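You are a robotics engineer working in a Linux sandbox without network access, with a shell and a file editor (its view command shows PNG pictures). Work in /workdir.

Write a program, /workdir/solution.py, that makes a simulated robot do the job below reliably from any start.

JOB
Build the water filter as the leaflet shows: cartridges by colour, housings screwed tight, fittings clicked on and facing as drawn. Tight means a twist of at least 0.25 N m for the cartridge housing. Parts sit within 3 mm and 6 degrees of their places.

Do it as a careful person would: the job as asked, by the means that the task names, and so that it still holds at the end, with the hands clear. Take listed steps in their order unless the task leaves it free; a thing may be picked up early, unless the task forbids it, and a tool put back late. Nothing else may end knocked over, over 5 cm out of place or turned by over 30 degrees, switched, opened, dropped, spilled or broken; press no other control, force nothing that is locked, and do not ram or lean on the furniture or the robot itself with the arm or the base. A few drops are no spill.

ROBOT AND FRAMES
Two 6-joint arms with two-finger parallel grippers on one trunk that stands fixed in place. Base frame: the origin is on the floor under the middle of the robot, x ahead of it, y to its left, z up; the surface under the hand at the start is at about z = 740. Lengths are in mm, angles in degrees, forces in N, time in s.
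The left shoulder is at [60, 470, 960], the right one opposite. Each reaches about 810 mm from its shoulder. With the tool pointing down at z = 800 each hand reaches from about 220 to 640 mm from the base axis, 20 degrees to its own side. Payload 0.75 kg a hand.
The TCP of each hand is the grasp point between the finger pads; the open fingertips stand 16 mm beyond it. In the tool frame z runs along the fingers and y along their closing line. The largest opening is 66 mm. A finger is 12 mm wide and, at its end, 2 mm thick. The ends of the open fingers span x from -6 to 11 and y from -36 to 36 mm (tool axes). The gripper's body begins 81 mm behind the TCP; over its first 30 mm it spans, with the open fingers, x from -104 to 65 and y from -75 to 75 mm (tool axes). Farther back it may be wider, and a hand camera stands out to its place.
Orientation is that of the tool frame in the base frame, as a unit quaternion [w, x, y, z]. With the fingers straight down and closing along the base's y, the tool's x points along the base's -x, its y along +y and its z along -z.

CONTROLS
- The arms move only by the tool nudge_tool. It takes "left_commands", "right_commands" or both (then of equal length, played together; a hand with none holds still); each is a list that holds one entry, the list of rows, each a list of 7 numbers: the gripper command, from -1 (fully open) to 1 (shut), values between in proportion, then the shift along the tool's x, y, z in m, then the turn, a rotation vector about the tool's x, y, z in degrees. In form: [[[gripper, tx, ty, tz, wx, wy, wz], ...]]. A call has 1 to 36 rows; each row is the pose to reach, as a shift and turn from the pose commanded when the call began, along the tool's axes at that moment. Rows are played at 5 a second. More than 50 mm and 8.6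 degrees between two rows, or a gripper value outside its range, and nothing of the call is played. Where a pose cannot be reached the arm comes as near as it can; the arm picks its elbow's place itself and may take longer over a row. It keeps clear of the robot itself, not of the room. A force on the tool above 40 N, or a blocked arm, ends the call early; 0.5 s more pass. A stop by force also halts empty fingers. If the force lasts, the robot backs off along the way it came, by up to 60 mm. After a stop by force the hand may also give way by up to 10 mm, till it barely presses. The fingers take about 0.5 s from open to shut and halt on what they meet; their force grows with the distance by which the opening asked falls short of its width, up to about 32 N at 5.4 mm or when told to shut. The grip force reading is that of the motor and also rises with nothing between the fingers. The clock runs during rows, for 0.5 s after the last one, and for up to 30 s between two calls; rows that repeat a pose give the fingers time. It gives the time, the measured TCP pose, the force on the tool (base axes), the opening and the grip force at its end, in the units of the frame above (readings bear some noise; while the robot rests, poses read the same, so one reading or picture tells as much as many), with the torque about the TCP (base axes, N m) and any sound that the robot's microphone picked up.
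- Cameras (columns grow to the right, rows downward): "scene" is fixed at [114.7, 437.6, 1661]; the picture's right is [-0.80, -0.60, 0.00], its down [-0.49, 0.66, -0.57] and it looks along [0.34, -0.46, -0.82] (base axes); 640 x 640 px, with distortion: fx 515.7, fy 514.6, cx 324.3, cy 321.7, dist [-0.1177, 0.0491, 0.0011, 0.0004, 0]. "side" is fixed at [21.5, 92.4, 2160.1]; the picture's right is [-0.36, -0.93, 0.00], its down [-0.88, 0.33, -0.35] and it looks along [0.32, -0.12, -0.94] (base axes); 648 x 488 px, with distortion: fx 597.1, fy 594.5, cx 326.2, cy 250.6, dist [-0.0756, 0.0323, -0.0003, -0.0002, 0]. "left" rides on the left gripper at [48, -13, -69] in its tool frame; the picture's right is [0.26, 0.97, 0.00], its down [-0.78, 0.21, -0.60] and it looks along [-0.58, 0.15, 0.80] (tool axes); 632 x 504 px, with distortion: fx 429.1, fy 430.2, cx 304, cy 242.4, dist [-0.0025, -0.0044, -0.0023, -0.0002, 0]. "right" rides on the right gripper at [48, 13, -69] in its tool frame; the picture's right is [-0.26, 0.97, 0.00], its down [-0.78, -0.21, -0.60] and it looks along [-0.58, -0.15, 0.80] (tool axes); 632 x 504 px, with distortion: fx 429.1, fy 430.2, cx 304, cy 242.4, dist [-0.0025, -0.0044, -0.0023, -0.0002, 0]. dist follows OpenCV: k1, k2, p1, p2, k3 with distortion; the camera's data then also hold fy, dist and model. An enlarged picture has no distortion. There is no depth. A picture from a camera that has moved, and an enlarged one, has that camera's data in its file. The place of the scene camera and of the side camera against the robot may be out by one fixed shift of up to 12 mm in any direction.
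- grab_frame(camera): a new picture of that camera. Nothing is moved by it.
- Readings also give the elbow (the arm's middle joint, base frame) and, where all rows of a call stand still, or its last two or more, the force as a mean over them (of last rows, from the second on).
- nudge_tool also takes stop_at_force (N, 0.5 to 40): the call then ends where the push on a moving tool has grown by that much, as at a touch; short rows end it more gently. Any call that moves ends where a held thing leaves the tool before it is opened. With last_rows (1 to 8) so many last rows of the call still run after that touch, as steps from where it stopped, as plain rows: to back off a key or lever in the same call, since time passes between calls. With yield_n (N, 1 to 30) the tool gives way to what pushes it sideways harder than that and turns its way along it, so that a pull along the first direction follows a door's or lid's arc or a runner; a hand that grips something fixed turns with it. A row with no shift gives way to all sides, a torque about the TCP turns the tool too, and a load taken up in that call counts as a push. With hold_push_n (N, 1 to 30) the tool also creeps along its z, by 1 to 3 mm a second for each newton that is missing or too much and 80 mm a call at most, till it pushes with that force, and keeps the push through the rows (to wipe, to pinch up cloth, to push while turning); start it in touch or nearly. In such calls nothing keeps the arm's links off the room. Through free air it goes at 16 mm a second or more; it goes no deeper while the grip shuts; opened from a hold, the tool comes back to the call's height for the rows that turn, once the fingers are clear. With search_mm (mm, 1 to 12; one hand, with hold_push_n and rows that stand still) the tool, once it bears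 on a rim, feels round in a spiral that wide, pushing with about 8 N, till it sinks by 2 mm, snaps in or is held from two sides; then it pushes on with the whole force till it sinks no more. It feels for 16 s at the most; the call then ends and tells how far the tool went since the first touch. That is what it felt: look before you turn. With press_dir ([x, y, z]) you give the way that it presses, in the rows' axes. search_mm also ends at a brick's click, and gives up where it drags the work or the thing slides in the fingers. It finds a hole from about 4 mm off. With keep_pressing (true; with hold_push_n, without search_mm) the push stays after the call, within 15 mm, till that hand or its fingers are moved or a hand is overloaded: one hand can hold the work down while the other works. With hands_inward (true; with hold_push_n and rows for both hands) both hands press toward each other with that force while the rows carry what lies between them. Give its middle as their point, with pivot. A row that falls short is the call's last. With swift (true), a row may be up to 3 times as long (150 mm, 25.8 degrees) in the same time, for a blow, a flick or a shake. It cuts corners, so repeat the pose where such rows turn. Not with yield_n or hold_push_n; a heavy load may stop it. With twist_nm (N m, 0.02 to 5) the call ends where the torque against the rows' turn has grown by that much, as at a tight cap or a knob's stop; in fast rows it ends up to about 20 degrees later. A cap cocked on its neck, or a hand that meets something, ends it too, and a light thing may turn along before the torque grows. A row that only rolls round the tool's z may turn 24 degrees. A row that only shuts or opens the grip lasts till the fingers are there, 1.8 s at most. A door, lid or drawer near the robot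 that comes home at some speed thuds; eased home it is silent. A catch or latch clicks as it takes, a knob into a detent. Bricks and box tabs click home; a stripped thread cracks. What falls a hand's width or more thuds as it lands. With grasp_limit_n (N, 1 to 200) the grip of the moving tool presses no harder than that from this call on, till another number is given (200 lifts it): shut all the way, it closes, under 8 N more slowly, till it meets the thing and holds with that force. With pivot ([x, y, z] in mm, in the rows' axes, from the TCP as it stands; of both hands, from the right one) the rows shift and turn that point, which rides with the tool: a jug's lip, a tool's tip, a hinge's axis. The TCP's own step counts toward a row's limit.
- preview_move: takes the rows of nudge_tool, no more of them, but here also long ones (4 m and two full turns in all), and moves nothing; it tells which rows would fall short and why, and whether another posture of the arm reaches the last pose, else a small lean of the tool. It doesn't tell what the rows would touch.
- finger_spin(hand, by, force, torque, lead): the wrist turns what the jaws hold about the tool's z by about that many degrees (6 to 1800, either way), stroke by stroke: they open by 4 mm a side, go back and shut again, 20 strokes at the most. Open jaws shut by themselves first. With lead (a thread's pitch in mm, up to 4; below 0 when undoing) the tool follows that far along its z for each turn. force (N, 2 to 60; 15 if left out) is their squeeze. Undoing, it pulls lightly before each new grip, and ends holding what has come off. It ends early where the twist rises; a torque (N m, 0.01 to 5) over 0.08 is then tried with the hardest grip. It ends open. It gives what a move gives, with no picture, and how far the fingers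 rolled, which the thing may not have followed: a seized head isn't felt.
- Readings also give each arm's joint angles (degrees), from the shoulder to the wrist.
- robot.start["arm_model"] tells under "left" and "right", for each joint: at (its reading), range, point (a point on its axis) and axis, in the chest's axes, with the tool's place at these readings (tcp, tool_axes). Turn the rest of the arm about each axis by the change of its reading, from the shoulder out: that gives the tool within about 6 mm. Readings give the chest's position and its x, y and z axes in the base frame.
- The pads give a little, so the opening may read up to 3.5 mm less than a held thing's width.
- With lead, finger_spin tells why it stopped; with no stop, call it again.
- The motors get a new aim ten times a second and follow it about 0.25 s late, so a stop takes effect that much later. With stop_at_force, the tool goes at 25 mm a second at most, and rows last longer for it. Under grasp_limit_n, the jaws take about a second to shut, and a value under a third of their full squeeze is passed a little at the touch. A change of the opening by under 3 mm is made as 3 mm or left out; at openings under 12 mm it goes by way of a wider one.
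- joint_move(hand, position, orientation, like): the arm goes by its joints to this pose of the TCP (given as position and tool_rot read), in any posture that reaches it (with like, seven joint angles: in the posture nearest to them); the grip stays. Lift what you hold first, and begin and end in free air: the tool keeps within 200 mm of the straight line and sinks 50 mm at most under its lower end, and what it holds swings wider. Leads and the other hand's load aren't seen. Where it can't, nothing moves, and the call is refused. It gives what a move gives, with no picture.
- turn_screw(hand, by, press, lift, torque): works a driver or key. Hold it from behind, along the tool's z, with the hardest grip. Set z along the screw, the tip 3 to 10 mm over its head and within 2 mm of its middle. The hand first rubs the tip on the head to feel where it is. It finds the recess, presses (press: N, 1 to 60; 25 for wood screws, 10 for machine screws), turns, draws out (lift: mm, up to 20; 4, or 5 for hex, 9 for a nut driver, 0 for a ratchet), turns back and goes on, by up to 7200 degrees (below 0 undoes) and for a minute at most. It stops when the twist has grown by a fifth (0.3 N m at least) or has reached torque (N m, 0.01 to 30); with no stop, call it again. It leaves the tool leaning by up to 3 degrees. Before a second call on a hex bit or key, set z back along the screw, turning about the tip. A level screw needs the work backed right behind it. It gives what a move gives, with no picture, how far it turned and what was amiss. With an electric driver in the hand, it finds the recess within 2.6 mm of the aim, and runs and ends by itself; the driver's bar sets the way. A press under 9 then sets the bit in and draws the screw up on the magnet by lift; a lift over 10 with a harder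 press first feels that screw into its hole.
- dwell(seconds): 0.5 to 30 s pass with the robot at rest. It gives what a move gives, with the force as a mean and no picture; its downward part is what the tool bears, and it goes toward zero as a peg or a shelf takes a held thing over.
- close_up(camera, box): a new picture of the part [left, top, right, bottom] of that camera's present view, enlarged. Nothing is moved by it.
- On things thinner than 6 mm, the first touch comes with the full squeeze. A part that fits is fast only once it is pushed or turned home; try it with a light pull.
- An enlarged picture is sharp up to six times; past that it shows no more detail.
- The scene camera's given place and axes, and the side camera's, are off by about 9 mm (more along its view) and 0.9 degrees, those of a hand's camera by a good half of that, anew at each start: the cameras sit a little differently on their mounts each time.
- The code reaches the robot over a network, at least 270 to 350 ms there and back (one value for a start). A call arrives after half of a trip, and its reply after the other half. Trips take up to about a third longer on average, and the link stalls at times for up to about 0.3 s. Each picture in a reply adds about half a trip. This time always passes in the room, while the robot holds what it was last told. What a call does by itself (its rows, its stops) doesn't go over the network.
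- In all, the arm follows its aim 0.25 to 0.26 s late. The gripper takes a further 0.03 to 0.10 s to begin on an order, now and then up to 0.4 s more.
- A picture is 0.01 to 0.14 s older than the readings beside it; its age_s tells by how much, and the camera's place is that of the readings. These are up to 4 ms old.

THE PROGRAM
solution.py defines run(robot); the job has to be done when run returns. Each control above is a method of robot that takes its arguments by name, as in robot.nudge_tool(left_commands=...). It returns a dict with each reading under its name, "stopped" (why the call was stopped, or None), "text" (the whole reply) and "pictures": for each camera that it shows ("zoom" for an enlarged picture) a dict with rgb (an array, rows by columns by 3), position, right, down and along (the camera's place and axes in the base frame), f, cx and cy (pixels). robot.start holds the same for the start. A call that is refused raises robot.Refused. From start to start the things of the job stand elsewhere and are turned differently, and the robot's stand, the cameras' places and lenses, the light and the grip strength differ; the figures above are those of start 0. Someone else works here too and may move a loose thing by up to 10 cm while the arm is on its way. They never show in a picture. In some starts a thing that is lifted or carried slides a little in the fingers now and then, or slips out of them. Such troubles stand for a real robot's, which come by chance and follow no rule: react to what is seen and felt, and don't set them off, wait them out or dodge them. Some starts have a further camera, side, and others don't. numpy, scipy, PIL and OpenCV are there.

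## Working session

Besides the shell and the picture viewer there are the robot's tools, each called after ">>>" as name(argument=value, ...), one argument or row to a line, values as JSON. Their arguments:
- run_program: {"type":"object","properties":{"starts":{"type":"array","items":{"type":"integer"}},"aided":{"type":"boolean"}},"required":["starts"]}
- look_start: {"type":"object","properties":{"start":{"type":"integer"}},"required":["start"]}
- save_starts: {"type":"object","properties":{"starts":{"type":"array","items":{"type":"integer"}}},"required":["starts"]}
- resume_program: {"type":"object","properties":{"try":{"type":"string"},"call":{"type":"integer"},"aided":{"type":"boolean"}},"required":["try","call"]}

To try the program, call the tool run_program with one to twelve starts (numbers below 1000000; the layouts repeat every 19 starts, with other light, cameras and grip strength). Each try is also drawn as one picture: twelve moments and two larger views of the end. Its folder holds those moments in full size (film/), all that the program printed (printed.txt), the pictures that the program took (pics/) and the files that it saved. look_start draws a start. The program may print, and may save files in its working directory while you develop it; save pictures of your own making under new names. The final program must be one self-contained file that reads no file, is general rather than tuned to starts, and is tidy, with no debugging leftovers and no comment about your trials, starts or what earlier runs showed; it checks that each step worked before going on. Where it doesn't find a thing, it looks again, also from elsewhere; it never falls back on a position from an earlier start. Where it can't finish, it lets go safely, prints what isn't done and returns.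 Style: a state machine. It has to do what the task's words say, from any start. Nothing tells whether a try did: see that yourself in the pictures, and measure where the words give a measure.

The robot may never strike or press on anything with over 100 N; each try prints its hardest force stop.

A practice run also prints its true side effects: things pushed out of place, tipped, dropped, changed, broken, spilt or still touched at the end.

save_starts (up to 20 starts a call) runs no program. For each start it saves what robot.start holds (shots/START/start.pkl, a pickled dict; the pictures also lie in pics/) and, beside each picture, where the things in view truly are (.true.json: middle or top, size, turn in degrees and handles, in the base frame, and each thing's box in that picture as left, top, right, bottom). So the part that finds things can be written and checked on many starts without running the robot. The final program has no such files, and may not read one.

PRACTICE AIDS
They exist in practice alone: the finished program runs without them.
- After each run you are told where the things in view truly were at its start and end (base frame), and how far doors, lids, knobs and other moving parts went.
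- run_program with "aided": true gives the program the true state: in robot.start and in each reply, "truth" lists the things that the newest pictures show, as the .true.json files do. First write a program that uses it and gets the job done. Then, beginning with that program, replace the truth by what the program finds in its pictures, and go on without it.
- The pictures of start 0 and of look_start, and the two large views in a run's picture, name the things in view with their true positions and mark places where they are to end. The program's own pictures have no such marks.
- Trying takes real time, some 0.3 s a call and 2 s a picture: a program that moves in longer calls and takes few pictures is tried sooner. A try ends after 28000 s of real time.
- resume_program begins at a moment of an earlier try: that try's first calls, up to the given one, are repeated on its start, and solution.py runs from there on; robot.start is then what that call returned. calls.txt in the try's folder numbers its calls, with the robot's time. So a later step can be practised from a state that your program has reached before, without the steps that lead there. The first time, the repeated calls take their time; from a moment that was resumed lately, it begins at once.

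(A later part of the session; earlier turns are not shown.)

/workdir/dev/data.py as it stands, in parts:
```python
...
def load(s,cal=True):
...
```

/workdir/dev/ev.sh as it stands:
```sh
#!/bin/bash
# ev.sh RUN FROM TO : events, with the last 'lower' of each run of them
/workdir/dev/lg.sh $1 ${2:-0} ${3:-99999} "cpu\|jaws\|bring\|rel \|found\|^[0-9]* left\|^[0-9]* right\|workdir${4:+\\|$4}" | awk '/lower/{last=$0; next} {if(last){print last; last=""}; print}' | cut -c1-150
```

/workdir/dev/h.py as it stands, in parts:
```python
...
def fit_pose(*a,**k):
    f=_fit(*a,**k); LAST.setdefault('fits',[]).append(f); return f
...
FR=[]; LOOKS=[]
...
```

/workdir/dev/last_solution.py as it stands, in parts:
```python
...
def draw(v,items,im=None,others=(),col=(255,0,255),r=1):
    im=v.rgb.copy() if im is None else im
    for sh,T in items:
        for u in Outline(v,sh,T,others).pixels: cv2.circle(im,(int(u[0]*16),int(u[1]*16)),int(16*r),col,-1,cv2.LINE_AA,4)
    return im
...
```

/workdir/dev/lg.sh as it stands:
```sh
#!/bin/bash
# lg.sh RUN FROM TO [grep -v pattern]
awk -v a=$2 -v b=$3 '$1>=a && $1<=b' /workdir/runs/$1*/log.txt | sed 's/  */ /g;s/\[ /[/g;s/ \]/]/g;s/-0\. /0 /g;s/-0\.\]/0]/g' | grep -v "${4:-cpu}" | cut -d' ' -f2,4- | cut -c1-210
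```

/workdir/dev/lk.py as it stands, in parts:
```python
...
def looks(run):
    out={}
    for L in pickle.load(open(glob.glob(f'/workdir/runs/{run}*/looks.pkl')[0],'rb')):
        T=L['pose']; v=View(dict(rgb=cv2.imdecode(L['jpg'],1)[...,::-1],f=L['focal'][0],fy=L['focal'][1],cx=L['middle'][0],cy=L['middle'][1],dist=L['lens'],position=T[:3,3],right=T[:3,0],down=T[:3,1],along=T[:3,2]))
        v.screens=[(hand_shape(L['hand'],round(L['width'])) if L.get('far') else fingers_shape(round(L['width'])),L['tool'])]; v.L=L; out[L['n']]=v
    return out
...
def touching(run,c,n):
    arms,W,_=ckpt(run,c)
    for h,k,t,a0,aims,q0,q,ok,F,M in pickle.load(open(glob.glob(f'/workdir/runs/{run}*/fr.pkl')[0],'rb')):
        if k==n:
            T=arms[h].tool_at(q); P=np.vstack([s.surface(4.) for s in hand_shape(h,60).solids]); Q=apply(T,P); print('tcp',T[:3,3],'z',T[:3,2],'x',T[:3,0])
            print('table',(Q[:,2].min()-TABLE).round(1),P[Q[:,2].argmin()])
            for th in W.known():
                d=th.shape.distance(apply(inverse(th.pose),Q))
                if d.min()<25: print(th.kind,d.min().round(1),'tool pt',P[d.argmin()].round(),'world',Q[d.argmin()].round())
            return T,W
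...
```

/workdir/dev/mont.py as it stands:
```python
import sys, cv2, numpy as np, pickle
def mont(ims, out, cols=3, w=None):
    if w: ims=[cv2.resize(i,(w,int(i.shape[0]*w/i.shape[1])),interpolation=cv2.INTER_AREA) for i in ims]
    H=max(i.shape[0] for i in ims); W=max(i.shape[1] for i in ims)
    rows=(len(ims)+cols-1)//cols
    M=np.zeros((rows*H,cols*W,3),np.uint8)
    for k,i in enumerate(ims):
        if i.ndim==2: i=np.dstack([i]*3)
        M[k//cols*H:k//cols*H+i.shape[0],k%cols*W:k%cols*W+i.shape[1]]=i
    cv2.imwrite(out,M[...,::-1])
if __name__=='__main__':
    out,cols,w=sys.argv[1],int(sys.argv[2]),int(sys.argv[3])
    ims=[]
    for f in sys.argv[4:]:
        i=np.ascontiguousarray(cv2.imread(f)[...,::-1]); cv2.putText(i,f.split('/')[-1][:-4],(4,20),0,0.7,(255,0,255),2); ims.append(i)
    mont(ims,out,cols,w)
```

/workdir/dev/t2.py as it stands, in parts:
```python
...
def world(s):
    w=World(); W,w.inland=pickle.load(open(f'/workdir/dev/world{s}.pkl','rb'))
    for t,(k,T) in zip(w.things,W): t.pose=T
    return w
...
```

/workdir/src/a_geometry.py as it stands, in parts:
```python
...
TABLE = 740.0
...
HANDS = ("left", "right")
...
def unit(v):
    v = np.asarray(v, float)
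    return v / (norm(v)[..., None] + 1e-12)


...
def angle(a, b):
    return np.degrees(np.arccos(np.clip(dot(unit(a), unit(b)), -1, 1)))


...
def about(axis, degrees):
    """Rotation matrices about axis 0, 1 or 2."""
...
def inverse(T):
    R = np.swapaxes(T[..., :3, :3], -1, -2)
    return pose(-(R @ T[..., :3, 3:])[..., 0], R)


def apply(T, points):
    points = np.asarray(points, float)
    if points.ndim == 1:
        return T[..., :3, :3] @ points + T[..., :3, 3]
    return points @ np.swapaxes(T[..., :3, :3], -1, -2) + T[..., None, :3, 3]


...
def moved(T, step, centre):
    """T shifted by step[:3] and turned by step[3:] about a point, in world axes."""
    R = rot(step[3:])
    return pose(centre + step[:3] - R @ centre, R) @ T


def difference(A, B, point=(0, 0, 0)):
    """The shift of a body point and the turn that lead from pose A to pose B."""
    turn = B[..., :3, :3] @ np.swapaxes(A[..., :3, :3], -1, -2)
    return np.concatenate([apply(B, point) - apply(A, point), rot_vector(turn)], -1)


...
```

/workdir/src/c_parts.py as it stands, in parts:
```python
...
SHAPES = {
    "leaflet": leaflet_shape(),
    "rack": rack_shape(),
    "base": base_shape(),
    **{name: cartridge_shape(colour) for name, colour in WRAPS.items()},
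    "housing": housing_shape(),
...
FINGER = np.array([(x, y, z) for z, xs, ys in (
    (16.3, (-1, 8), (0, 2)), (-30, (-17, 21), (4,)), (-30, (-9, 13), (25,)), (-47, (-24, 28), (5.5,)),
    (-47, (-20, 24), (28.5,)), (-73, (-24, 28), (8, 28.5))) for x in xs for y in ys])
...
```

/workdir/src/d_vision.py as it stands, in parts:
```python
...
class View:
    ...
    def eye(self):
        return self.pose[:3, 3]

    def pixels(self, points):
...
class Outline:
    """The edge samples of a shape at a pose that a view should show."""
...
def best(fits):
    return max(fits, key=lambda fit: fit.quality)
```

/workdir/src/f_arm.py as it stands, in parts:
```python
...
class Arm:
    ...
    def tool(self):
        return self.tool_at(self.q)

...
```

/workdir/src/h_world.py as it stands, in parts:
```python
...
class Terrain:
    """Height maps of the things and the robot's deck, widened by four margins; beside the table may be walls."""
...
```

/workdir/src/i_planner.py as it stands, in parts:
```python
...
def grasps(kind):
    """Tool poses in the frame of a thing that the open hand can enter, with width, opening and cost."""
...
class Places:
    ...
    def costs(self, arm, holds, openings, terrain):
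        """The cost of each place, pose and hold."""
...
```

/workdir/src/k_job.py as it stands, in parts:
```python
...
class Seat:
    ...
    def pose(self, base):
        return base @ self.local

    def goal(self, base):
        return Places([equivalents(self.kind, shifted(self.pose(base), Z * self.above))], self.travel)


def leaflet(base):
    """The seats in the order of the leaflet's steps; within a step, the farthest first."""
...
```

View /workdir/v/m.png

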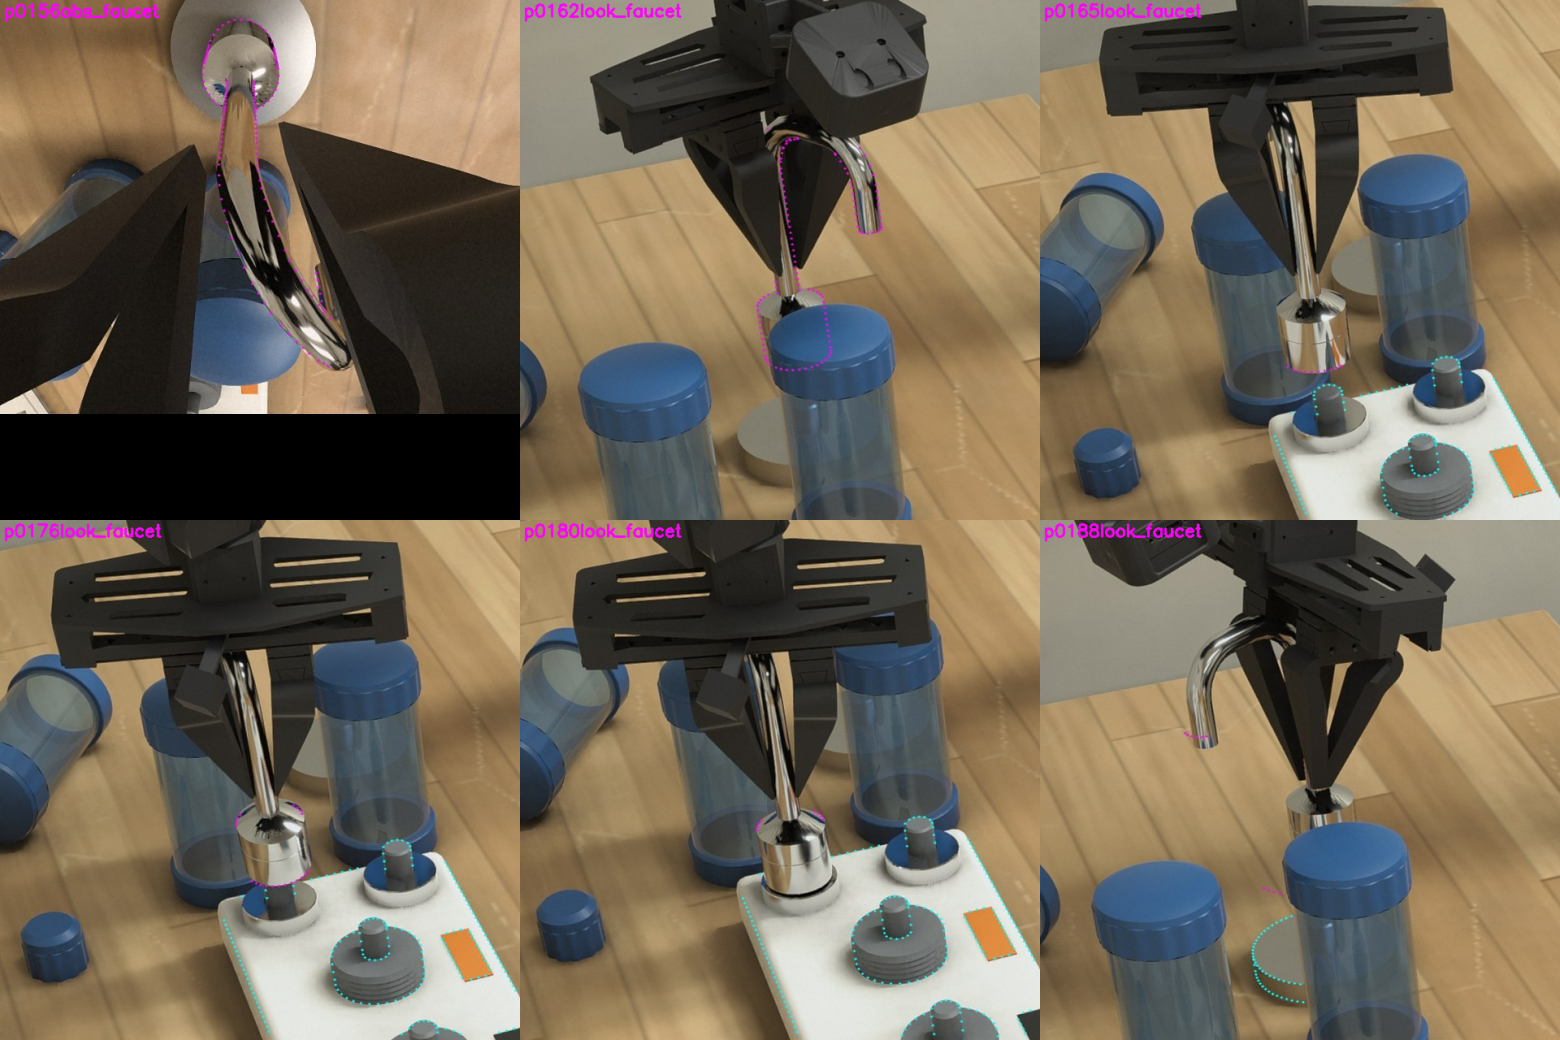

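```bash
cd /workdir && cat dev/core.py | head -40; sed -n 1,40p dev/t4.py; ls dev; ls shots | head -30; python3 -c "
import json,glob
d=json.load(open(glob.glob('shots/0/pics/*scene*.true.json')[0])); print(str(d)[:600])"
```

```text
import sys,glob,pickle,time,os
sys.path.insert(0,'/workdir/dev')
for _f in sorted(glob.glob('/workdir/src/*.py')): exec(compile(open(_f).read(),_f,'exec'))
from mont import mont
np.set_printoptions(precision=2,suppress=True,linewidth=200)
def draw(v,items,im=None,others=(),col=(255,0,255),r=1):
    im=v.rgb.copy() if im is None else im
    for sh,T in items:
        for u in Outline(v,sh,T,others).pixels: cv2.circle(im,(int(u[0]*16),int(u[1]*16)),int(16*r),col,-1,cv2.LINE_AA,4)
    return im
def readpose(r,h):
    w,x,y,z=r[h+'_tool_rot']; return pose(r[h+'_position'],Rotation.from_quat([x,y,z,w]).as_matrix())
def readq(r,h):
    q=np.delete(np.array(r[h+'_joint angles'],float),2); W=np.array([20,20,20,12,12,12.])
    J=jacobian(h,q)*W[:,None]; e=difference(forward(h,q),readpose(r,h))*W
    return q+np.linalg.solve(J.T@J+np.eye(6)*30**2,J.T@e)
from t2 import *
def why(s,arms,w,th,goal):
    H,W,O,C=grasps(th.kind); ter=Terrain(w,th); t=f'   WHY {s} {th.kind} at {th.centre.round()} ->{goal.poses[0,0,:3,3].round()}'
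    for n,pl in (('src',Places([equivalents(th.kind,th.pose)])),('goal',goal)):
        for a in arms:
            c=pl.costs(a,H,O,ter)[0].min(0); p=posture_cost(a,pl.poses[0][:,None]@H)
            if np.isfinite(p).any(): t+=f' | {n} {a.hand[0]} ik {np.isfinite(p).sum()} ok {sorted(set(angle(H[np.isfinite(c),:3,2],-Z).round().astype(int).tolist()))}'
    print(t)
def do(w,th,tr):
    c=Places([tr.poses],tr.places.travel).costs(tr.arm,tr.hold[None],np.array([tr.opening]),Terrain(w,th))[0,:,0]; P=tr.poses[c.argmin()]; th.pose=P
    return f" {tr.arm.hand[0]}{angle((tr.source@tr.hold)[:3,2],-Z):.0f}>{angle((P@tr.hold)[:3,2],-Z):.0f}"+('S' if tr.places.host else '')
def sim(s,w,arms):
    t0=time.time(); txt=[]; n=0; B=w.base.pose; seats=leaflet(B); towers=[(SHAPES['housing'],x.pose(B)) for x in seats if x.kind=='housing']
    for k,seat in enumerate(seats):
        if seat.kind in('sediment','carbon','resin','plug','housing','faucet','gauge'):
            for th in w.known():
                later=[j for j in range(k+1,19) if seats[j].kind==th.kind]
                if later and not th.seat and th.centre[0]>B[0,3]:
                    loose=[t for t in w.known() if not t.seat and t.kind not in FIXTURES]
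                    now,then=(pick_cost(arms,th,Terrain(w,*loose,more=m)).min() for m in ((),[(SHAPES[seat.kind],seat.pose(B))]))
                    if then>now+1.5:
                        g=seats[later[0]].goal(B); tr=plan(arms,w,th,g,Terrain(w,th),Terrain(w,th,more=[(SHAPES[x.kind],x.pose(B)) for x in seats[k:later[0]]]))
                        txt.append(f'[{th.kind[:4]}'+(do(w,th,tr) if tr else ' NONE')+']'); n+=1
                        if not tr: why(s,arms,w,th,g)
        goal=seat.goal(B); out=''; ths=[t for t in w.of(seat.kind) if not t.seat]
        trs=[plan(arms,w,t,goal,Terrain(w,t)) for t in ths]; i=int(np.argmin([t.cost if t else 99 for t in trs])); th,tr=ths[i],trs[i]
        for i in range(5):
            if tr is None: out+=' NONE'; why(s,arms,w,th,goal); break
            out+=do(w,th,tr)+(f'({tr.cost:.1f})' if i==0 else ''); n+=1
            if tr.places is goal: break
            tr=plan(arms,w,th,goal,Terrain(w,th))
        th.pose=seat.pose(B); th.seat=seat; txt.append(seat.kind[:4]+out)
    print(s,'; '.join(t for t in txt if os.environ.get('V') or '[' in t or 'NONE' in t or float(t.split('(')[1].split(')')[0])>9),n,'t',round(time.time()-t0))
if __name__=='__main__':
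  for s in map(int,sys.argv[1:]):
    _,_,arms,_,_=load(s); sim(s,world(s),[arms[h] for h in HANDS])
build.sh
cal1.py
cal32.pkl
cal33.pkl
cal34.pkl
cal35.pkl
cal36.pkl
cal37.pkl
cal38.pkl
cal43.pkl
cal46.pkl
cal47.pkl
cfg.json
col.py
core.py
data.py
e1.py
e2.py
e3.py
e4.py
e5.py
e6.py
e7.py
e8.py
errfit.py
errs.py
ev.sh
fa.py
fb.pkl
fitbase.py
fitfaucet.py
fitparts.py
fr.py
fr2.py
h.py
kin0.py
last_solution.py
lg.sh
lk.py
mont.py
mos19.pkl
mos21.pkl
mos22.pkl
mos23.pkl
mos24.pkl
mos25.pkl
mos26.pkl
mos27.pkl
mos28.pkl
mos29.pkl
mos30.pkl
mos31.pkl
ortho.py
p1.py
par.sh
parts.pkl
sub.py
surv.py
t.py
t2.py
t3.py
t4.py
t5.py
vis0.py
world32.pkl
world33.pkl
world34.pkl
world35.pkl
world36.pkl
world37.pkl
world38.pkl
world43.pkl
world46.pkl
world47.pkl
x0.py
x1.py
x2.py
x3.py
0
1
10
11
12
13
14
15
16
17
18
2
3
4
5
6
7
8
9
{'time_s': 0.0, 'things': [{'name': 'water filter base', 'centre': [476.0, -105.0, 770.0], 'size': [360.0, 116.0, 61.0], 'yaw': -91.0, 'tilt': 0, 'foot_top_z': [740.0, 801.0], 'box': [276, 250, 408, 371]}, {'name': 'housing seal', 'centre': [561.0, 290.0, 766.0], 'size': [56.0, 56.0, 5.0], 'yaw': -90.0, 'tilt': 0, 'foot_top_z': [764.0, 769.0], 'box': [165, 411, 196, 440]}, {'name': 'sediment cartridge', 'centre': [367.0, -6.0, 782.0], 'size': [36.0, 36.0, 85.0], 'yaw': -4.0, 'tilt': 0, 'foot_top_z': [740.0, 825.0], 'box': [347, 347, 367, 384]}, {'name': 'cartridge plug', 'centre': [367.0, 388.
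```

```bash
cd /workdir && cat dev/t2.py | head -30; cat > dev/t6.py <<'E'
from t2 import *
import json
_,_,arms,_,_=load(34); arms=[arms[h] for h in HANDS]
kind=sys.argv[1]
H,W,O,C=grasps(kind); site=np.round(apply(H,[3,0,9.])[:,2]/10)*10
for s in range(19):
    b=json.load(open(glob.glob(f'/workdir/shots/{s}/pics/*scene*.true.json')[0]))['things'][0]; assert 'base' in b['name']
    B=pose([*b['centre'][:2],TABLE],about(2,b['yaw'])); w=world(34)
    for t in w.things: t.pose=None
    w.base.pose=B; w.inland[:]=100; seats=leaflet(B); seat=[x for x in seats if x.kind==kind][0]
    ter=Terrain(w,more=[(SHAPES[x.kind],x.pose(B)) for x in seats[:seats.index(seat)]]); out=f'{s} {seat.pose(B)[:2,3].round()}'
    for a in arms:
        c=seat.goal(B).costs(a,H,O,ter)[0].min(0)
        for z in sorted(set(site)):
            k=np.where(site==z,c,np.inf)
            if k.min()<np.inf: out+=f' | {a.hand[0]} z{z:.0f} {k.min():.1f} lean {angle(H[k.argmin(),:3,2],-Z):.0f} n{(k<k.min()+1).sum()}'
    print(out)
E
cd dev && python3 t6.py faucet
```

```text
from data import *
NAME={'seal':'housing seal','plug':'plug','strainer':'strainer','collar':'collar','housing':'cartridge housing','sediment':'sediment','carbon':'carbon','resin':'resin'}
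def world(s):
    w=World(); W,w.inland=pickle.load(open(f'/workdir/dev/world{s}.pkl','rb'))
    for t,(k,T) in zip(w.things,W): t.pose=T
    return w
if __name__=='__main__':
  for s in map(int,sys.argv[1:]):
    scene,views,arms,truth,base=load(s); t0=time.time(); w=World(); w.base.pose=base; M=base@inverse(truebase(truth))
    w.find(views); txt=[]
    for t in w.things[1:]:
        if t.pose is None: txt.append(t.kind.upper()+' MISSING'); continue
        tp=[apply(M,u['centre']) for u in truth if t.kind in NAME and NAME[t.kind] in u['name']]; f=judge(views,t.kind,t.pose,w.others(t))
        txt.append(f"{t.kind[:4]} {f.quality*100:.0f}"+(f"e{min(norm((t.centre-p)[:2]) for p in tp):.0f}" if tp else '')+('' if t.pose[2,2]>.99 else f'/{angle(t.pose[:3,2],Z):.0f}')+(' FACEUP' if t.kind=='gauge' and t.pose[2,1]<0 else ''))
    print(s,round(time.time()-t0),', '.join(txt)); pickle.dump(([(t.kind,t.pose) for t in w.things],w.inland),open(f'world{s}.pkl','wb'))
    t0=time.time(); ter=Terrain(w); cv2.imwrite(f'../v/o{s}.png',np.uint8(np.clip((ter.maps[0]-TABLE)*2+cv2.resize(np.uint8(w.inland>0),None,fx=2,fy=2)*40,0,255))[::-1,::-1])
  print('terrain',time.time()-t0)
0 [ 503. -258.] | r z20 2.6 lean 60 n3 | r z50 0.0 lean 0 n6 | r z80 0.0 lean 0 n26
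1 [ 516. -262.] | r z20 2.1 lean 50 n4 | r z50 0.0 lean 0 n5 | r z80 0.0 lean 0 n25
2 [ 570. -152.] | r z20 2.6 lean 60 n4 | r z50 1.9 lean 60 n6 | r z80 0.4 lean 30 n7
3 [ 570. -102.] | r z20 2.6 lean 60 n4 | r z50 1.7 lean 50 n6 | r z80 0.8 lean 40 n8
4 [ 520. -352.] | r z20 1.4 lean 50 n2 | r z50 0.0 lean 0 n5 | r z80 0.0 lean 0 n25
5 [553.  -9.] | l z20 1.0 lean 50 n5 | l z50 1.0 lean 40 n8 | l z80 1.0 lean 50 n7 | r z20 1.1 lean 40 n8 | r z50 0.9 lean 40 n12 | r z80 0.7 lean 40 n12
6 [ 514. -251.] | r z20 2.6 lean 60 n3 | r z50 0.0 lean 0 n5 | r z80 0.0 lean 0 n26
7 [ 520. -352.] | r z20 1.4 lean 50 n2 | r z50 0.0 lean 0 n5 | r z80 0.0 lean 0 n25
8 [ 520. -152.] | r z20 2.6 lean 60 n2 | r z50 0.1 lean 0 n5 | r z80 0.0 lean 10 n15
9 [ 544. -202.] | r z20 2.6 lean 60 n3 | r z50 0.1 lean 0 n6 | r z80 0.0 lean 10 n17
10 [ 520. -252.] | r z20 2.6 lean 60 n4 | r z50 0.0 lean 0 n5 | r z80 0.0 lean 0 n25
11 [ 520. -152.] | r z20 2.6 lean 60 n2 | r z50 0.1 lean 0 n5 | r z80 0.0 lean 10 n15
12 [ 550. -293.] | r z20 2.5 lean 50 n4 | r z50 0.0 lean 0 n5 | r z80 0.0 lean 0 n25
13 [562. -79.] | r z20 2.6 lean 60 n3 | r z50 2.0 lean 40 n5 | r z80 1.5 lean 50 n12
14 [ 520. -102.] | r z20 2.6 lean 60 n4 | r z50 1.5 lean 50 n7 | r z80 0.2 lean 20 n9
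15 [ 585. -309.] | r z20 2.0 lean 50 n5 | r z50 0.0 lean 0 n5 | r z80 0.0 lean 10 n22
16 [ 520. -252.] | r z20 2.6 lean 60 n4 | r z50 0.0 lean 0 n5 | r z80 0.0 lean 0 n25
17 [ 570. -202.] | r z20 2.6 lean 60 n4 | r z50 0.8 lean 0 n4 | r z80 0.2 lean 20 n10
18 [ 527. -144.] | r z20 2.6 lean 60 n3 | r z50 0.5 lean 0 n5 | r z80 0.1 lean 10 n13
```

```bash
cd /workdir && grep -h "F12\|F17\|F22\|F27\|snap\|click" runs/04*/log.txt runs/03[3-9]*/log.txt | cut -c1-150 | sed 's/  */ /g' | head -70; dev/ev.sh 041_start37 254 345 "host"
```

```text
 181 421 lower -3.0 F12 [-0.9 -1.7 -2.8 -0.2 -0.1 0. ] F [-14.7 -4.8 16.8] w 9.9
 182 423 lower -3.0 F17 [-1.2 -1.5 -5.9 -0.2 0.1 0.1] F [-11.4 -4.8 17.8] w 9.9
 183 424 lower -3.0 F22 [ -1.4 -1.5 -11.4 -0.3 0.3 0.1] F [-9.2 -3.7 18.6] w 9.9
 184 426 lower -3.0 F27 [ -2.3 -1.1 -11.6 -0.2 0.5 0.2] F [-9. -3.9 6.2] w 9.9
 184 426 MISHAP mount the faucet does not click
 392 805 lower -3.0 F12 [-0.2 0. 1.1 0.1 -0.2 -0. ] F [-7.4 -4. 14.3] w 9.9
 393 806 lower -3.0 F17 [-0.3 0.2 1. 0.2 -0.1 -0.2] F [-4.5 -1.5 18.8] w 9.9
 394 808 lower -3.0 F22 [-0.8 -0.7 -4.4 0.1 0.1 0.1] F [ 4.5 1.7 21. ] w 9.9
 395 809 !! heard: snap
 395 809 lower -3.0 F27 [-2.1 -2.6 -9. -0.3 0.4 -0.6] F [ 5.4 3. 17.5] w 9.9
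 441 903 lower -3.0 F12 [ 0.2 -0.2 -1. -0.1 0. -0.4] F [-11.5 -11.7 19. ] w 28.9
 442 905 !! heard: snap
 442 905 lower -3.0 F17 [ 0.5 -0.7 -4.1 -0. -0.2 -0. ] F [ 3.4 3.4 22.8] w 28.9
 206 447 lower -3.0 F12 [-0.2 -0.2 1.6 0.3 0. -0.1] F [ 4. 3. 19.8] w 10.1
 207 449 !! heard: snap
 207 449 lower -3.0 F17 [ 0.4 -0.7 0.6 0.2 -0.1 -0.1] F [-0.1 -0.8 20.4] w 10.1
 240 519 !! heard: snap
 240 519 lower -3.0 F12 [-0.4 -0.6 0.3 -0.4 -0.1 -0.2] F [-1. 0. 21.8] w 28.4
 137 339 !! heard: snap
 202 468 !! heard: snap
 152 376 !! heard: snap
 211 502 !! heard: snap
254 observe faucet q0.67 s0.49 n5 [8. 4.1 1.2 -1.5 4.5 2.7]
254 TRANSFER faucet right from [403. -363. 817.] tilt 2 lean 10 w 10.8 -> SEAT [525. -138. 779.] tilt 0 lean 10 cost 0.4
257 observe faucet q0.69 s1.00 n5 [-1.1 2. 1.8 -1.5 0. -2.4]
266 load faucet q0.46/0.86 s0.27 [-0.4 -2.3 -0.7 -0.1 -2. 0.2] w 9.9
268 load faucet q0.00/0.00 s0.00 [0. 0. 0. 0. 0. 0.] w 9.9
270 load faucet q0.00/0.00 s0.00 [0. 0. 0. 0. 0. 0.] w 9.9
272 lower 11.6 F0.0 [-0.8 0.6 14.9 0.1 0.2 0.1] F [-4.7 -2.2 6.7] w 9.9
274 load faucet q0.00/0.00 s0.00 [0. 0. 0. 0. 0. 0.] w 9.9
277 lower 11.2 F0.0 [-0.1 0.5 14.6 -0.1 0. -0.1] F [3.2 1.5 9.2] w 9.9
279 load faucet q0.00/0.00 s0.00 [0. 0. 0. 0. 0. 0.] w 9.9
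283 lower 8.2 F0.0 [1.8 2.3 14.2 0.6 -0.4 -0.1] F [5.1 4.1 15.2] w 9.9
284 !! the right tool went since the first touch: [-2.5, 8.8, -1.7]
285 !! stopped in row 2 (right hand): the force on the tool changed by as much as was asked; the commanded pose now lies on the row's line, as far alo
285 SEEK [-3.2 9.9 -1.9]
287 load faucet q0.00/0.00 s0.00 [0. 0. 0. 0. 0. 0.] w 9.9
292 lower 7.6 F0.0 [0. 0.4 13.5 0 -0.1 -0.1] F [-4.1 -1.9 7.7] w 9.9
294 load faucet q0.00/0.00 s0.00 [0. 0. 0. 0. 0. 0.] w 9.9
300 lower 7.8 F0.0 [1.5 1.5 13. 0.3 -0.3 -0.1] F [5.9 4. 15.8] w 9.9
302 load faucet q0.00/0.00 s0.00 [0. 0. 0. 0. 0. 0.] w 9.9
305 lower 6.7 F0.0 [0.8 1. 13. 0.1 -0.1 -0.1] F [4.4 4.3 13.7] w 9.9
306 !! the right tool went since the first touch: [2.4, -9.5, -2.4]
307 !! stopped in row 2 (right hand): the force on the tool changed by as much as was asked; the commanded pose now lies on the row's line, as far alo
307 SEEK [2.3 -9.3 -2.2]
308 lower 5.2 F0.0 [2.3 -0.2 10.1 0.2 -0.5 0.] F [-8.1 -6.3 7.] w 9.9
310 load faucet q0.00/0.00 s0.00 [0. 0. 0. 0. 0. 0.] w 9.9
317 lower 3.2 F0.0 [0.7 2.2 10.3 0.4 -0.3 -0.2] F [2.4 2. 11.7] w 9.9
319 load faucet q0.00/0.00 s0.00 [0. 0. 0. 0. 0. 0.] w 9.9
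326 lower 3.5 F0.0 [0.9 2.6 9.7 0.4 -0.3 0.3] F [1.5 0.4 11.4] w 9.9
328 load faucet q0.00/0.00 s0.00 [0. 0. 0. 0. 0. 0.] w 9.9
334 lower 6.5 F0.0 [-0.9 1. 9.9 0.1 0.2 0.] F [3. 2. 7.7] w 9.9
336 load faucet q0.00/0.00 s0.00 [0. 0. 0. 0. 0. 0.] w 9.9
340 lower 5.6 F0.0 [1.2 -0.4 9.9 0.1 -0.3 0] F [2.9 1.1 11.1] w 9.9
342 load faucet q0.00/0.00 s0.00 [0. 0. 0. 0. 0. 0.] w 9.9
342 MISHAP mount the faucet does not go on
342 RECOVER
```

```bash
cd /workdir && for r in 33 46; do grep -n "TRANSFER faucet\|MISHAP" runs/041_start$r/log.txt | cut -c1-150; done; dev/ev.sh 041_start46 120 210 "host" | cut -c1-120; dev/ev.sh 041_start37 98 254 "host\|collar\|cap" | cut -c1-120 | awk 'NR<14 || NR>38'
```

```text
63: 128   298 TRANSFER faucet right from [ 508. -386.  753.] tilt 98 lean 38 w 10.8 -> STAND [ 462. -284.  750.] tilt 0 lean 60 cost 8.9
146: 206   427 MISHAP set_down the faucet does not go on
153: 216   448 TRANSFER faucet right from [ 661. -449.  755.] tilt 93 lean 33 w 10.8 -> STAND [ 462. -284.  750.] tilt 0 lean 60 cost 8.7
236: 291   588 MISHAP set_down the faucet does not go on
244: 302   610 TRANSFER faucet right from [ 657. -442.  751.] tilt 98 lean 38 w 32.0 -> STAND [ 462. -284.  750.] tilt 0 lean 60 cost 10.6
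277: 335   685 TRANSFER faucet right from [ 450. -279.  815.] tilt 0 lean 20 w 10.8 -> SEAT [ 516. -108.  779.] tilt 0 lean 20 cost 0.5
280: 338   695 TRANSFER faucet right from [ 449. -279.  814.] tilt 2 lean 9 w 10.8 -> SEAT [ 516. -108.  779.] tilt 0 lean 10 cost 0.5
283: 341   704 TRANSFER faucet right from [ 440. -277.  815.] tilt 6 lean 16 w 10.8 -> SEAT [ 516. -108.  779.] tilt 0 lean 10 cost 0.5
355: 412   841 MISHAP mount the faucet does not go on
58: 128   301 TRANSFER faucet right from [ 345. -304.  757.] tilt 99 lean 39 w 10.8 -> STAND [ 383. -314.  750.] tilt 0 lean 60 cost 8.7
77: 150   354 TRANSFER faucet right from [ 368. -337.  817.] tilt 0 lean 0 w 10.8 -> SEAT [ 518. -155.  779.] tilt 0 lean 0 cost 0.2
124 lower -2.0 F0.0 [-0.2 0.2 0.3 0. 0.2 0] F [-0.5 -2.4 7.1] w 34.6
128 check collar True q0.77 s0.74 [-0.3 0.2 0 -1. 0 0]
128 TRANSFER faucet right from [345. -304. 757.] tilt 99 lean 39 w 10.8 -> STAND [383. -314. 750.] tilt 0 lean 60 cost 8
131 observe faucet q0.63 s0.66 n11 [-0.9 2.1 -1.2 0.4 -1.7 0.2]
136 load faucet q0.76 s0.64 [0.9 0.9 -2.9 -1.4 -0.2 -0.5] w 9.7
139 load faucet q0.83 s0.82 [1.9 -0.6 0.5 0 -0.3 -1.1] w 9.7
141 load faucet q0.78 s0.75 [1.1 -0.1 -0.3 0.1 -0.3 0.1] w 9.7
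146 lower -2.0 F0.0 [0.8 -0.1 1.8 -0.1 -0.1 -0.1] F [-6.4 -1.8 9.4] w 9.7
150 observe faucet q0.68 s0.65 n5 [1.8 3.4 3.3 -4. 1.8 -0.3]
150 TRANSFER faucet right from [368. -337. 817.] tilt 0 lean 0 w 10.8 -> SEAT [518. -155. 779.] tilt 0 lean 0 cost 0.2
153 observe faucet q0.72 s0.73 n1 [0.5 0 1. 0.1 1. -0.3]
159 load faucet q0.53/0.85 s0.37 [-0.2 -0.8 -3.1 1.6 -1.5 0.3] w 9.7
161 load faucet q0.78 s0.42 [-0.8 -1. 1.1 -0.3 0.7 0] w 9.7
164 load faucet q0.68/0.82 s0.44 [0.8 0.1 -0.3 0. -0.4 0.] w 9.7
168 lower 8.3 F0.0 [1. 1.8 12.7 0.5 -0.4 0] F [2.2 2.8 11.2] w 9.7
170 load faucet q0.75 s0.43 [-0.7 -0.6 0.6 -0.2 0.5 0] w 9.7
173 lower 7.2 F0.0 [1.2 2.1 13.1 0.2 -0.5 0.1] F [0.2 -0.8 9.6] w 9.7
175 load faucet q0.69/0.84 s0.44 [1.1 2.7 4.8 -1.6 0.2 0.1] w 9.7
177 lower 13.0 F0.0 [0.1 0.5 18.3 0.1 -0.1 -0.1] F [2.8 3.6 14.8] w 10.1
178 !! stopped in row 6 (right hand): it sank and bears again, or is held from two sides; the commanded pose is now the 
178 SEEK [1.4 0.3 -13.9]
179 lower -1.2 F0.0 [1.7 0.9 4.4 0.4 -0.4 0] F [3.6 1.9 0.1] w 10.1
181 load faucet q0.82 s0.46 [0.6 1.4 -1.4 0.5 0. 0] w 9.7
183 lower 11.0 F0.0 [0. -0.5 16.2 0 0 -0.1] F [-4. -3.4 8.7] w 9.7
185 load faucet q0.78 s0.45 [-0.8 -0.4 0.6 -0.1 0.5 0.] w 9.7
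187 lower 11.8 F0.0 [1.8 0 17.1 0.1 -0.3 0] F [9. 5.9 1.1] w 9.7
189 load faucet q0.78 s0.46 [0.1 0.6 -0.6 0.2 0. 0.] w 9.7
193 lower 0.0 F0.0 [1.1 0.2 4.1 -0.1 0 0.1] F [-0.4 -1.8 3.9] w 9.7
195 load faucet q0.78 s0.45 [-0.1 0 0.1 0. 0.2 0] w 9.7
197 lower 13.0 F0.0 [1.4 0.7 16.3 0.4 -0.3 0] F [1.5 1.1 11.2] w 9.7
199 load faucet q0.82 s0.45 [-0.6 -0.1 0.3 0 0.2 0.] w 9.7
204 lower -2.0 F0.0 [1.4 0.5 2.9 0.3 -0.5 -0.1] F [-1.6 -1.1 11.6] w 10.1
205 load faucet q0.77 s0.45 [-0.6 0.4 -0.3 0.3 0.8 0.] w 10.1
206 lower -3.0 F12 [-0.2 -0.2 1.6 0.3 0. -0.1] F [4. 3. 19.8] w 10.1
207 !! heard: snap
98 TRANSFER faucet right from [413. -445. 753.] tilt 88 lean 39 w 10.8 -> STAND [426. -346. 750.] tilt 0 lean 50 cost 8.
102 observe faucet q0.66 s0.52 n11 [-1.9 -0.4 0.1 -2.4 -2. 0.8]
107 load faucet q0.63/0.66 s0.45 [1. -1.9 -0.5 -0.2 0.1 -1.2] w 9.9
109 load faucet q0.45/0.77 s0.55 [1.3 0.2 6.4 1.2 -1.9 -1.6] w 9.9
111 load faucet q0.78 s0.60 [0.1 -0.4 -0.1 0.1 0 0] w 9.9
115 lower 5.8 F0.0 [0.7 -0.4 10.3 0. -0.2 0.2] F [-10.6 -3.7 12.1] w 9.9
117 load faucet q0.78 s0.59 [0.2 -0.2 0 -0.1 0.1 -0.1] w 9.9
120 lower 6.9 F0.0 [1.3 0.9 10.2 0.2 -0.4 0.] F [-4.8 -0.6 7.5] w 9.9
122 load faucet q0.74 s0.58 [0.1 -0.2 0 0. 0 -0.1] w 9.9
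125 lower 6.4 F0.0 [1.2 0.1 10.2 0.1 -0.2 0.1] F [-10.6 -2. 8.9] w 9.9
127 load faucet q0.78 s0.57 [-0.1 -0.2 0.1 -0.2 0 -0.1] w 9.9
130 lower 6.6 F0.0 [0.1 -0.3 10.5 0.2 -0.2 0.1] F [0.4 -2.8 7.1] w 9.9
132 load faucet q0.76 s0.58 [0.1 -0.2 0. -0.1 0 0.] w 9.9
244 lower 12.6 F0.0 [0.9 0 17.9 0.2 -0.4 -0.1] F [-6.7 -2.7 11.] w 9.9
246 load faucet q0.73 s0.64 [0.2 0.5 0.2 0.3 0.1 -0.2] w 9.9
248 lower 12.8 F0.0 [1.3 1.3 18.2 0.7 -0.4 0.] F [2.6 0.4 9.1] w 9.9
249 !! stopped in row 6 (right hand): it sank and bears again, or is held from two sides; the commanded pose is now the 
249 SEEK [-3.2 5.9 -14.6]
250 lower -1.9 F0.0 [-0.8 3.3 2.2 1. 0.1 0.2] F [-8.8 1.8 12.3] w 9.9
254 observe faucet q0.67 s0.49 n5 [8. 4.1 1.2 -1.5 4.5 2.7]
254 TRANSFER faucet right from [403. -363. 817.] tilt 2 lean 10 w 10.8 -> SEAT [525. -138. 779.] tilt 0 lean 10 cost 0.4
```

```bash
cd /workdir/dev && cat > t7.py <<'E'
from lk import *
def replay(run,a,b,pins,est):
    V=looks(run); FR={f[1]:f for f in pickle.load(open(glob.glob(f'/workdir/runs/{run}*/fr.pkl')[0],'rb'))}
    ns=[n for n in V if a<=n<=b and V[n].L['load'] and V[n].L.get('far')]
    L=V[ns[0]].L; gripped=inverse(L['load'][1])@L['tool']; sh=SHAPES['faucet']; hold=gripped
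    for n in ns[1:]:
        v=V[n]; L=v.L; oth=[(SHAPES[k],P) for k,P in L['things'] if P is not None]
        f=est(v,sh,L['tool'],hold,gripped,oth); hold=inverse(f.pose)@L['tool']
        old=V[ns[min(ns.index(n)+1,len(ns)-1)]].L; old=L['tool']@inverse(old['tool'])@old['load'][1]
        print(n,f'q{f.quality:.2f} s{f.seen:.2f} vs gripped',difference(L['tool']@inverse(gripped),f.pose).round(1),'vs old',difference(old,f.pose).round(1)[:3],'grip pt',(apply(hold,[3,0,12.])).round(1))
_g=Outline.gradient
def flat(self,centre):
    G=_g(self,centre); ray=unit(centre-self.view.eye); G[:,:3]-=(G[:,:3]@ray)[:,None]*ray; return G
Outline.gradient=flat
def est(v,sh,tool,hold,gripped,oth):
    A=tool@inverse(gripped); piv=Z*apply(gripped,[3,0,12.])[2]; S=np.array([3,3,.1,.05,.05,.05])
    st=[tool@inverse(hold)]+[moved(A,np.r_[0,0,z,r],apply(A,piv)) for z in (-4,0,4) for r in [np.zeros(3),*(np.eye(3)*6),*(-np.eye(3)*6)]]
    return best(fit_pose([v],sh,T,S,oth,anchor=A,pivot=piv,reach=5) for T in st)
if __name__=='__main__':
  for run,a,b in (('041_start34',125,150),('041_start34',160,181),('041_start46',134,148),('041_start46',157,206),('041_start37',105,125),('041_start37',228,252),('041_start33',132,165)):
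    print(run,a); replay(run,a,b,None,est)
E
python3 t7.py
```

```text
041_start34 125
132 q0.54 s0.76 vs gripped [ 5.3  2.6  2.3  3.  -6.4 -4.4] vs old [5.3 2.1 3.5] grip pt [-0.3  0.2 49. ]
135 q0.58 s0.72 vs gripped [ 2.1  4.3 -0.5  4.7 -2.9 -1.1] vs old [2.  3.9 1. ] grip pt [-0.3  0.  51.2]
139 q0.60 s0.70 vs gripped [ 1.6  3.7 -0.2  4.  -2.6 -0.4] vs old [1.9 3.3 1.4] grip pt [-0.5 -0.1 51. ]
143 q0.57 s0.73 vs gripped [ 2.6  0.7  3.2  0.6 -3.7 -4.3] vs old [2.8 0.2 4.9] grip pt [-0.2 -0.2 47.6]
041_start34 160
165 q0.79 s0.55 vs gripped [ 0.5  0.8  0.8  0.9 -0.9 -0.6] vs old [-0.8 -5.3 -2.2] grip pt [-0.1  0.3 50. ]
168 q0.81 s0.51 vs gripped [ 0.8  0.5  0.2  0.5 -0.8  0.1] vs old [-1.1 -5.5 -1.9] grip pt [-0.2 -0.  50.4]
172 q0.83 s0.50 vs gripped [ 0.7  0.3  0.1  0.4 -0.8 -0.1] vs old [-1.1 -5.6 -2.1] grip pt [-0.2 -0.  50.6]
176 q0.84 s0.50 vs gripped [ 0.3  0.   0.1  0.  -0.4 -0.1] vs old [-1.2 -5.9 -2.1] grip pt [-0.2  0.1 50.6]
180 q0.78 s0.40 vs gripped [ 1.6  2.2 -2.3  2.5 -1.9 -0.1] vs old [ 0.2 -3.7 -4.5] grip pt [ 0.1  0.  52.8]
041_start46 134
139 q0.84 s0.82 vs gripped [-1.   0.8 -0.1  0.7  1.1 -0.8] vs old [-0.1 -0.1 -0.1] grip pt [ 0.2 -0.5 80.6]
141 q0.81 s0.75 vs gripped [ 0.1  0.8 -0.3  0.9  0.8 -0.6] vs old [ 1.  -0.  -0.4] grip pt [ 0.3 -1.2 80.9]
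041_start46 157
161 q0.84 s0.45 vs gripped [-0.1  0.3  0.2  0.5  0.8 -0. ] vs old [0.5 2.2 2.2] grip pt [ 0.5 -0.6 51.4]
164 q0.81 s0.46 vs gripped [-0.2 -0.3 -0.4 -0.1  1.1 -0. ] vs old [-0.4  1.5  2. ] grip pt [ 0.5 -0.8 51.9]
170 q0.79 s0.46 vs gripped [-0.4 -0.2  0.5  0.1  1.4 -0. ] vs old [0.  2.1 2.2] grip pt [ 0.4 -0.8 51.1]
175 q0.82 s0.45 vs gripped [-0.1 -2.   1.7 -1.9  1.2 -0.1] vs old [-0.9 -2.4 -1.3] grip pt [ 0.3 -0.9 49.9]
181 q0.79 s0.44 vs gripped [ 1.1 -0.3 -0.1 -0.3 -1.   0. ] vs old [-0.3 -2.1 -1.6] grip pt [ 0.6 -0.1 51.6]
185 q0.82 s0.44 vs gripped [ 0.5 -0.2  1.2 -0.2 -0.5  0. ] vs old [-0.1 -1.5 -1. ] grip pt [ 0.7  0.  50.3]
189 q0.77 s0.46 vs gripped [-0.7 -0.6 -0.2 -0.3  1.7 -0. ] vs old [-1.4 -2.5 -1.9] grip pt [ 0.5 -0.9 51.8]
195 q0.79 s0.46 vs gripped [-0.6 -0.6 -0.1 -0.3  1.8 -0. ] vs old [-1.2 -2.6 -1.8] grip pt [ 0.4 -1.  51.6]
199 q0.79 s0.43 vs gripped [-0.1 -0.   0.8 -0.1 -0.1 -0. ] vs old [-0.2 -1.9 -1.3] grip pt [ 0.7  0.2 50.8]
205 q0.78 s0.43 vs gripped [-0.9  0.9  0.6  1.   0.9  0. ] vs old [-1.  -0.9 -1.5] grip pt [ 0.7  0.1 51. ]
041_start37 105
109 q0.72 s0.52 vs gripped [ 2.6  0.3  0.3  0.6 -3.  -3.1] vs old [ 3.3  1.  -5.9] grip pt [-0.2  0.6 50.2]
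111 q0.70 s0.58 vs gripped [ 2.3  0.5  1.3  1.  -3.3 -1.7] vs old [ 2.7  1.6 -4.8] grip pt [-0.7  0.6 49. ]
117 q0.69 s0.57 vs gripped [ 1.9  0.9  2.2  1.2 -2.9 -1.8] vs old [ 2.1  2.1 -3.8] grip pt [-0.6  0.7 48.1]
122 q0.69 s0.58 vs gripped [ 1.9  1.   2.5  1.4 -2.9 -1.8] vs old [ 2.1  2.2 -3.5] grip pt [-0.7  0.7 47.8]
041_start37 228
236 q0.61 s0.68 vs gripped [ 2.3  3.9  0.3  4.6 -2.6 -4.4] vs old [2.2 3.9 0.3] grip pt [-0.2 -1.  51.9]
238 q0.57 s0.70 vs gripped [ 2.1  4.3  0.6  5.  -2.4 -4.1] vs old [ 5.   3.9 -0.1] grip pt [-0.3 -1.  51.6]
242 q0.62 s0.66 vs gripped [ 1.8  4.8  1.6  5.3 -2.1 -4.3] vs old [5.  4.2 1. ] grip pt [ 0.1 -0.8 50.5]
246 q0.65 s0.62 vs gripped [ 1.3  4.5  1.2  4.9 -1.6 -4.1] vs old [4.6 3.8 0.6] grip pt [ 0.  -0.8 50.8]
041_start33 132
141 q0.73 s0.74 vs gripped [ 0.6  2.4 -3.   2.9 -0.5 -3.5] vs old [-0.3  0.6 -6.6] grip pt [ 0.1 -0.4 55. ]
143 q0.74 s0.70 vs gripped [ 0.4  2.1 -4.2  2.6 -0.3 -3.2] vs old [-0.6  0.7 -7.4] grip pt [ 0.1 -0.3 56. ]
150 q0.70 s0.71 vs gripped [-0.1  2.  -2.2  2.5 -0.1 -4.2] vs old [-0.9  1.3 -5.5] grip pt [ 0.  -0.3 54.1]
156 q0.77 s0.70 vs gripped [-1.1  2.7 -1.4  3.3  0.9 -4. ] vs old [-1.8  2.4 -4.6] grip pt [-0.1 -0.4 53.2]
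162 q0.74 s0.71 vs gripped [-0.7  2.3 -1.7  2.8  0.5 -3.9] vs old [-1.4  2.  -5. ] grip pt [-0.  -0.4 53.6]
```

```bash
cd /workdir/dev && cat > t8.py <<'E'
from t7 import *
V=looks('041_start34'); sh=SHAPES['faucet']
L=V[162].L; gripped=inverse(L['load'][1])@L['tool']; ims=[]
for n in (176,180):
    v=V[n]; L=v.L; B=L['things'][0][1]; seat=B@pose([152,30,39]); A=L['tool']@inverse(gripped)
    print(n,'gripped rel seat',difference(seat,A),'old',difference(seat,L['load'][1]),'ray',unit(v.eye-seat[:3,3]),'tool',L['tool'][:3,3],L['tool'][:3,2])
    im=v.rgb.copy(); scr=v.screens; v.screens=[]
    draw(v,[(sh,A)],im,r=.8); draw(v,[(SHAPES['base'],B),(SHAPES['collar'],B@pose([152,30,30]))],im,col=(0,255,255),r=.7)
    for u in v.pixels(apply(L['tool'],np.vstack([(FINGER+Y*5)*[1,s,1] for s in (1,-1)]))): cv2.circle(im,tuple(u.round().astype(int).tolist()),2,(0,255,0),-1)
    c=v.pixels(apply(A,Z*45)).astype(int); ims.append(cv2.resize(im[c[1]-200:c[1]+180,c[0]-130:c[0]+130],None,fx=2.6,fy=2.6,interpolation=cv2.INTER_CUBIC))
cv2.imwrite('../v/m.png',np.hstack(ims)[...,::-1])
E
python3 t8.py
```

```text
176 gripped rel seat [-2.29 -5.23 16.63 -7.95  2.24  1.48] old [-0.5   0.68 18.79  0.16 -0.06  0.02] ray [0.14 0.81 0.57] tool [ 585.45 -309.24  858.12] [-0.04 -0.14 -0.99]
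180 gripped rel seat [-0.89 -9.15  0.62 -8.17  1.77  1.34] old [ 0.55 -3.25  2.79 -0.02 -0.21 -0.08] ray [0.14 0.81 0.57] tool [ 586.34 -312.93  842.1 ] [-0.03 -0.14 -0.99]
```

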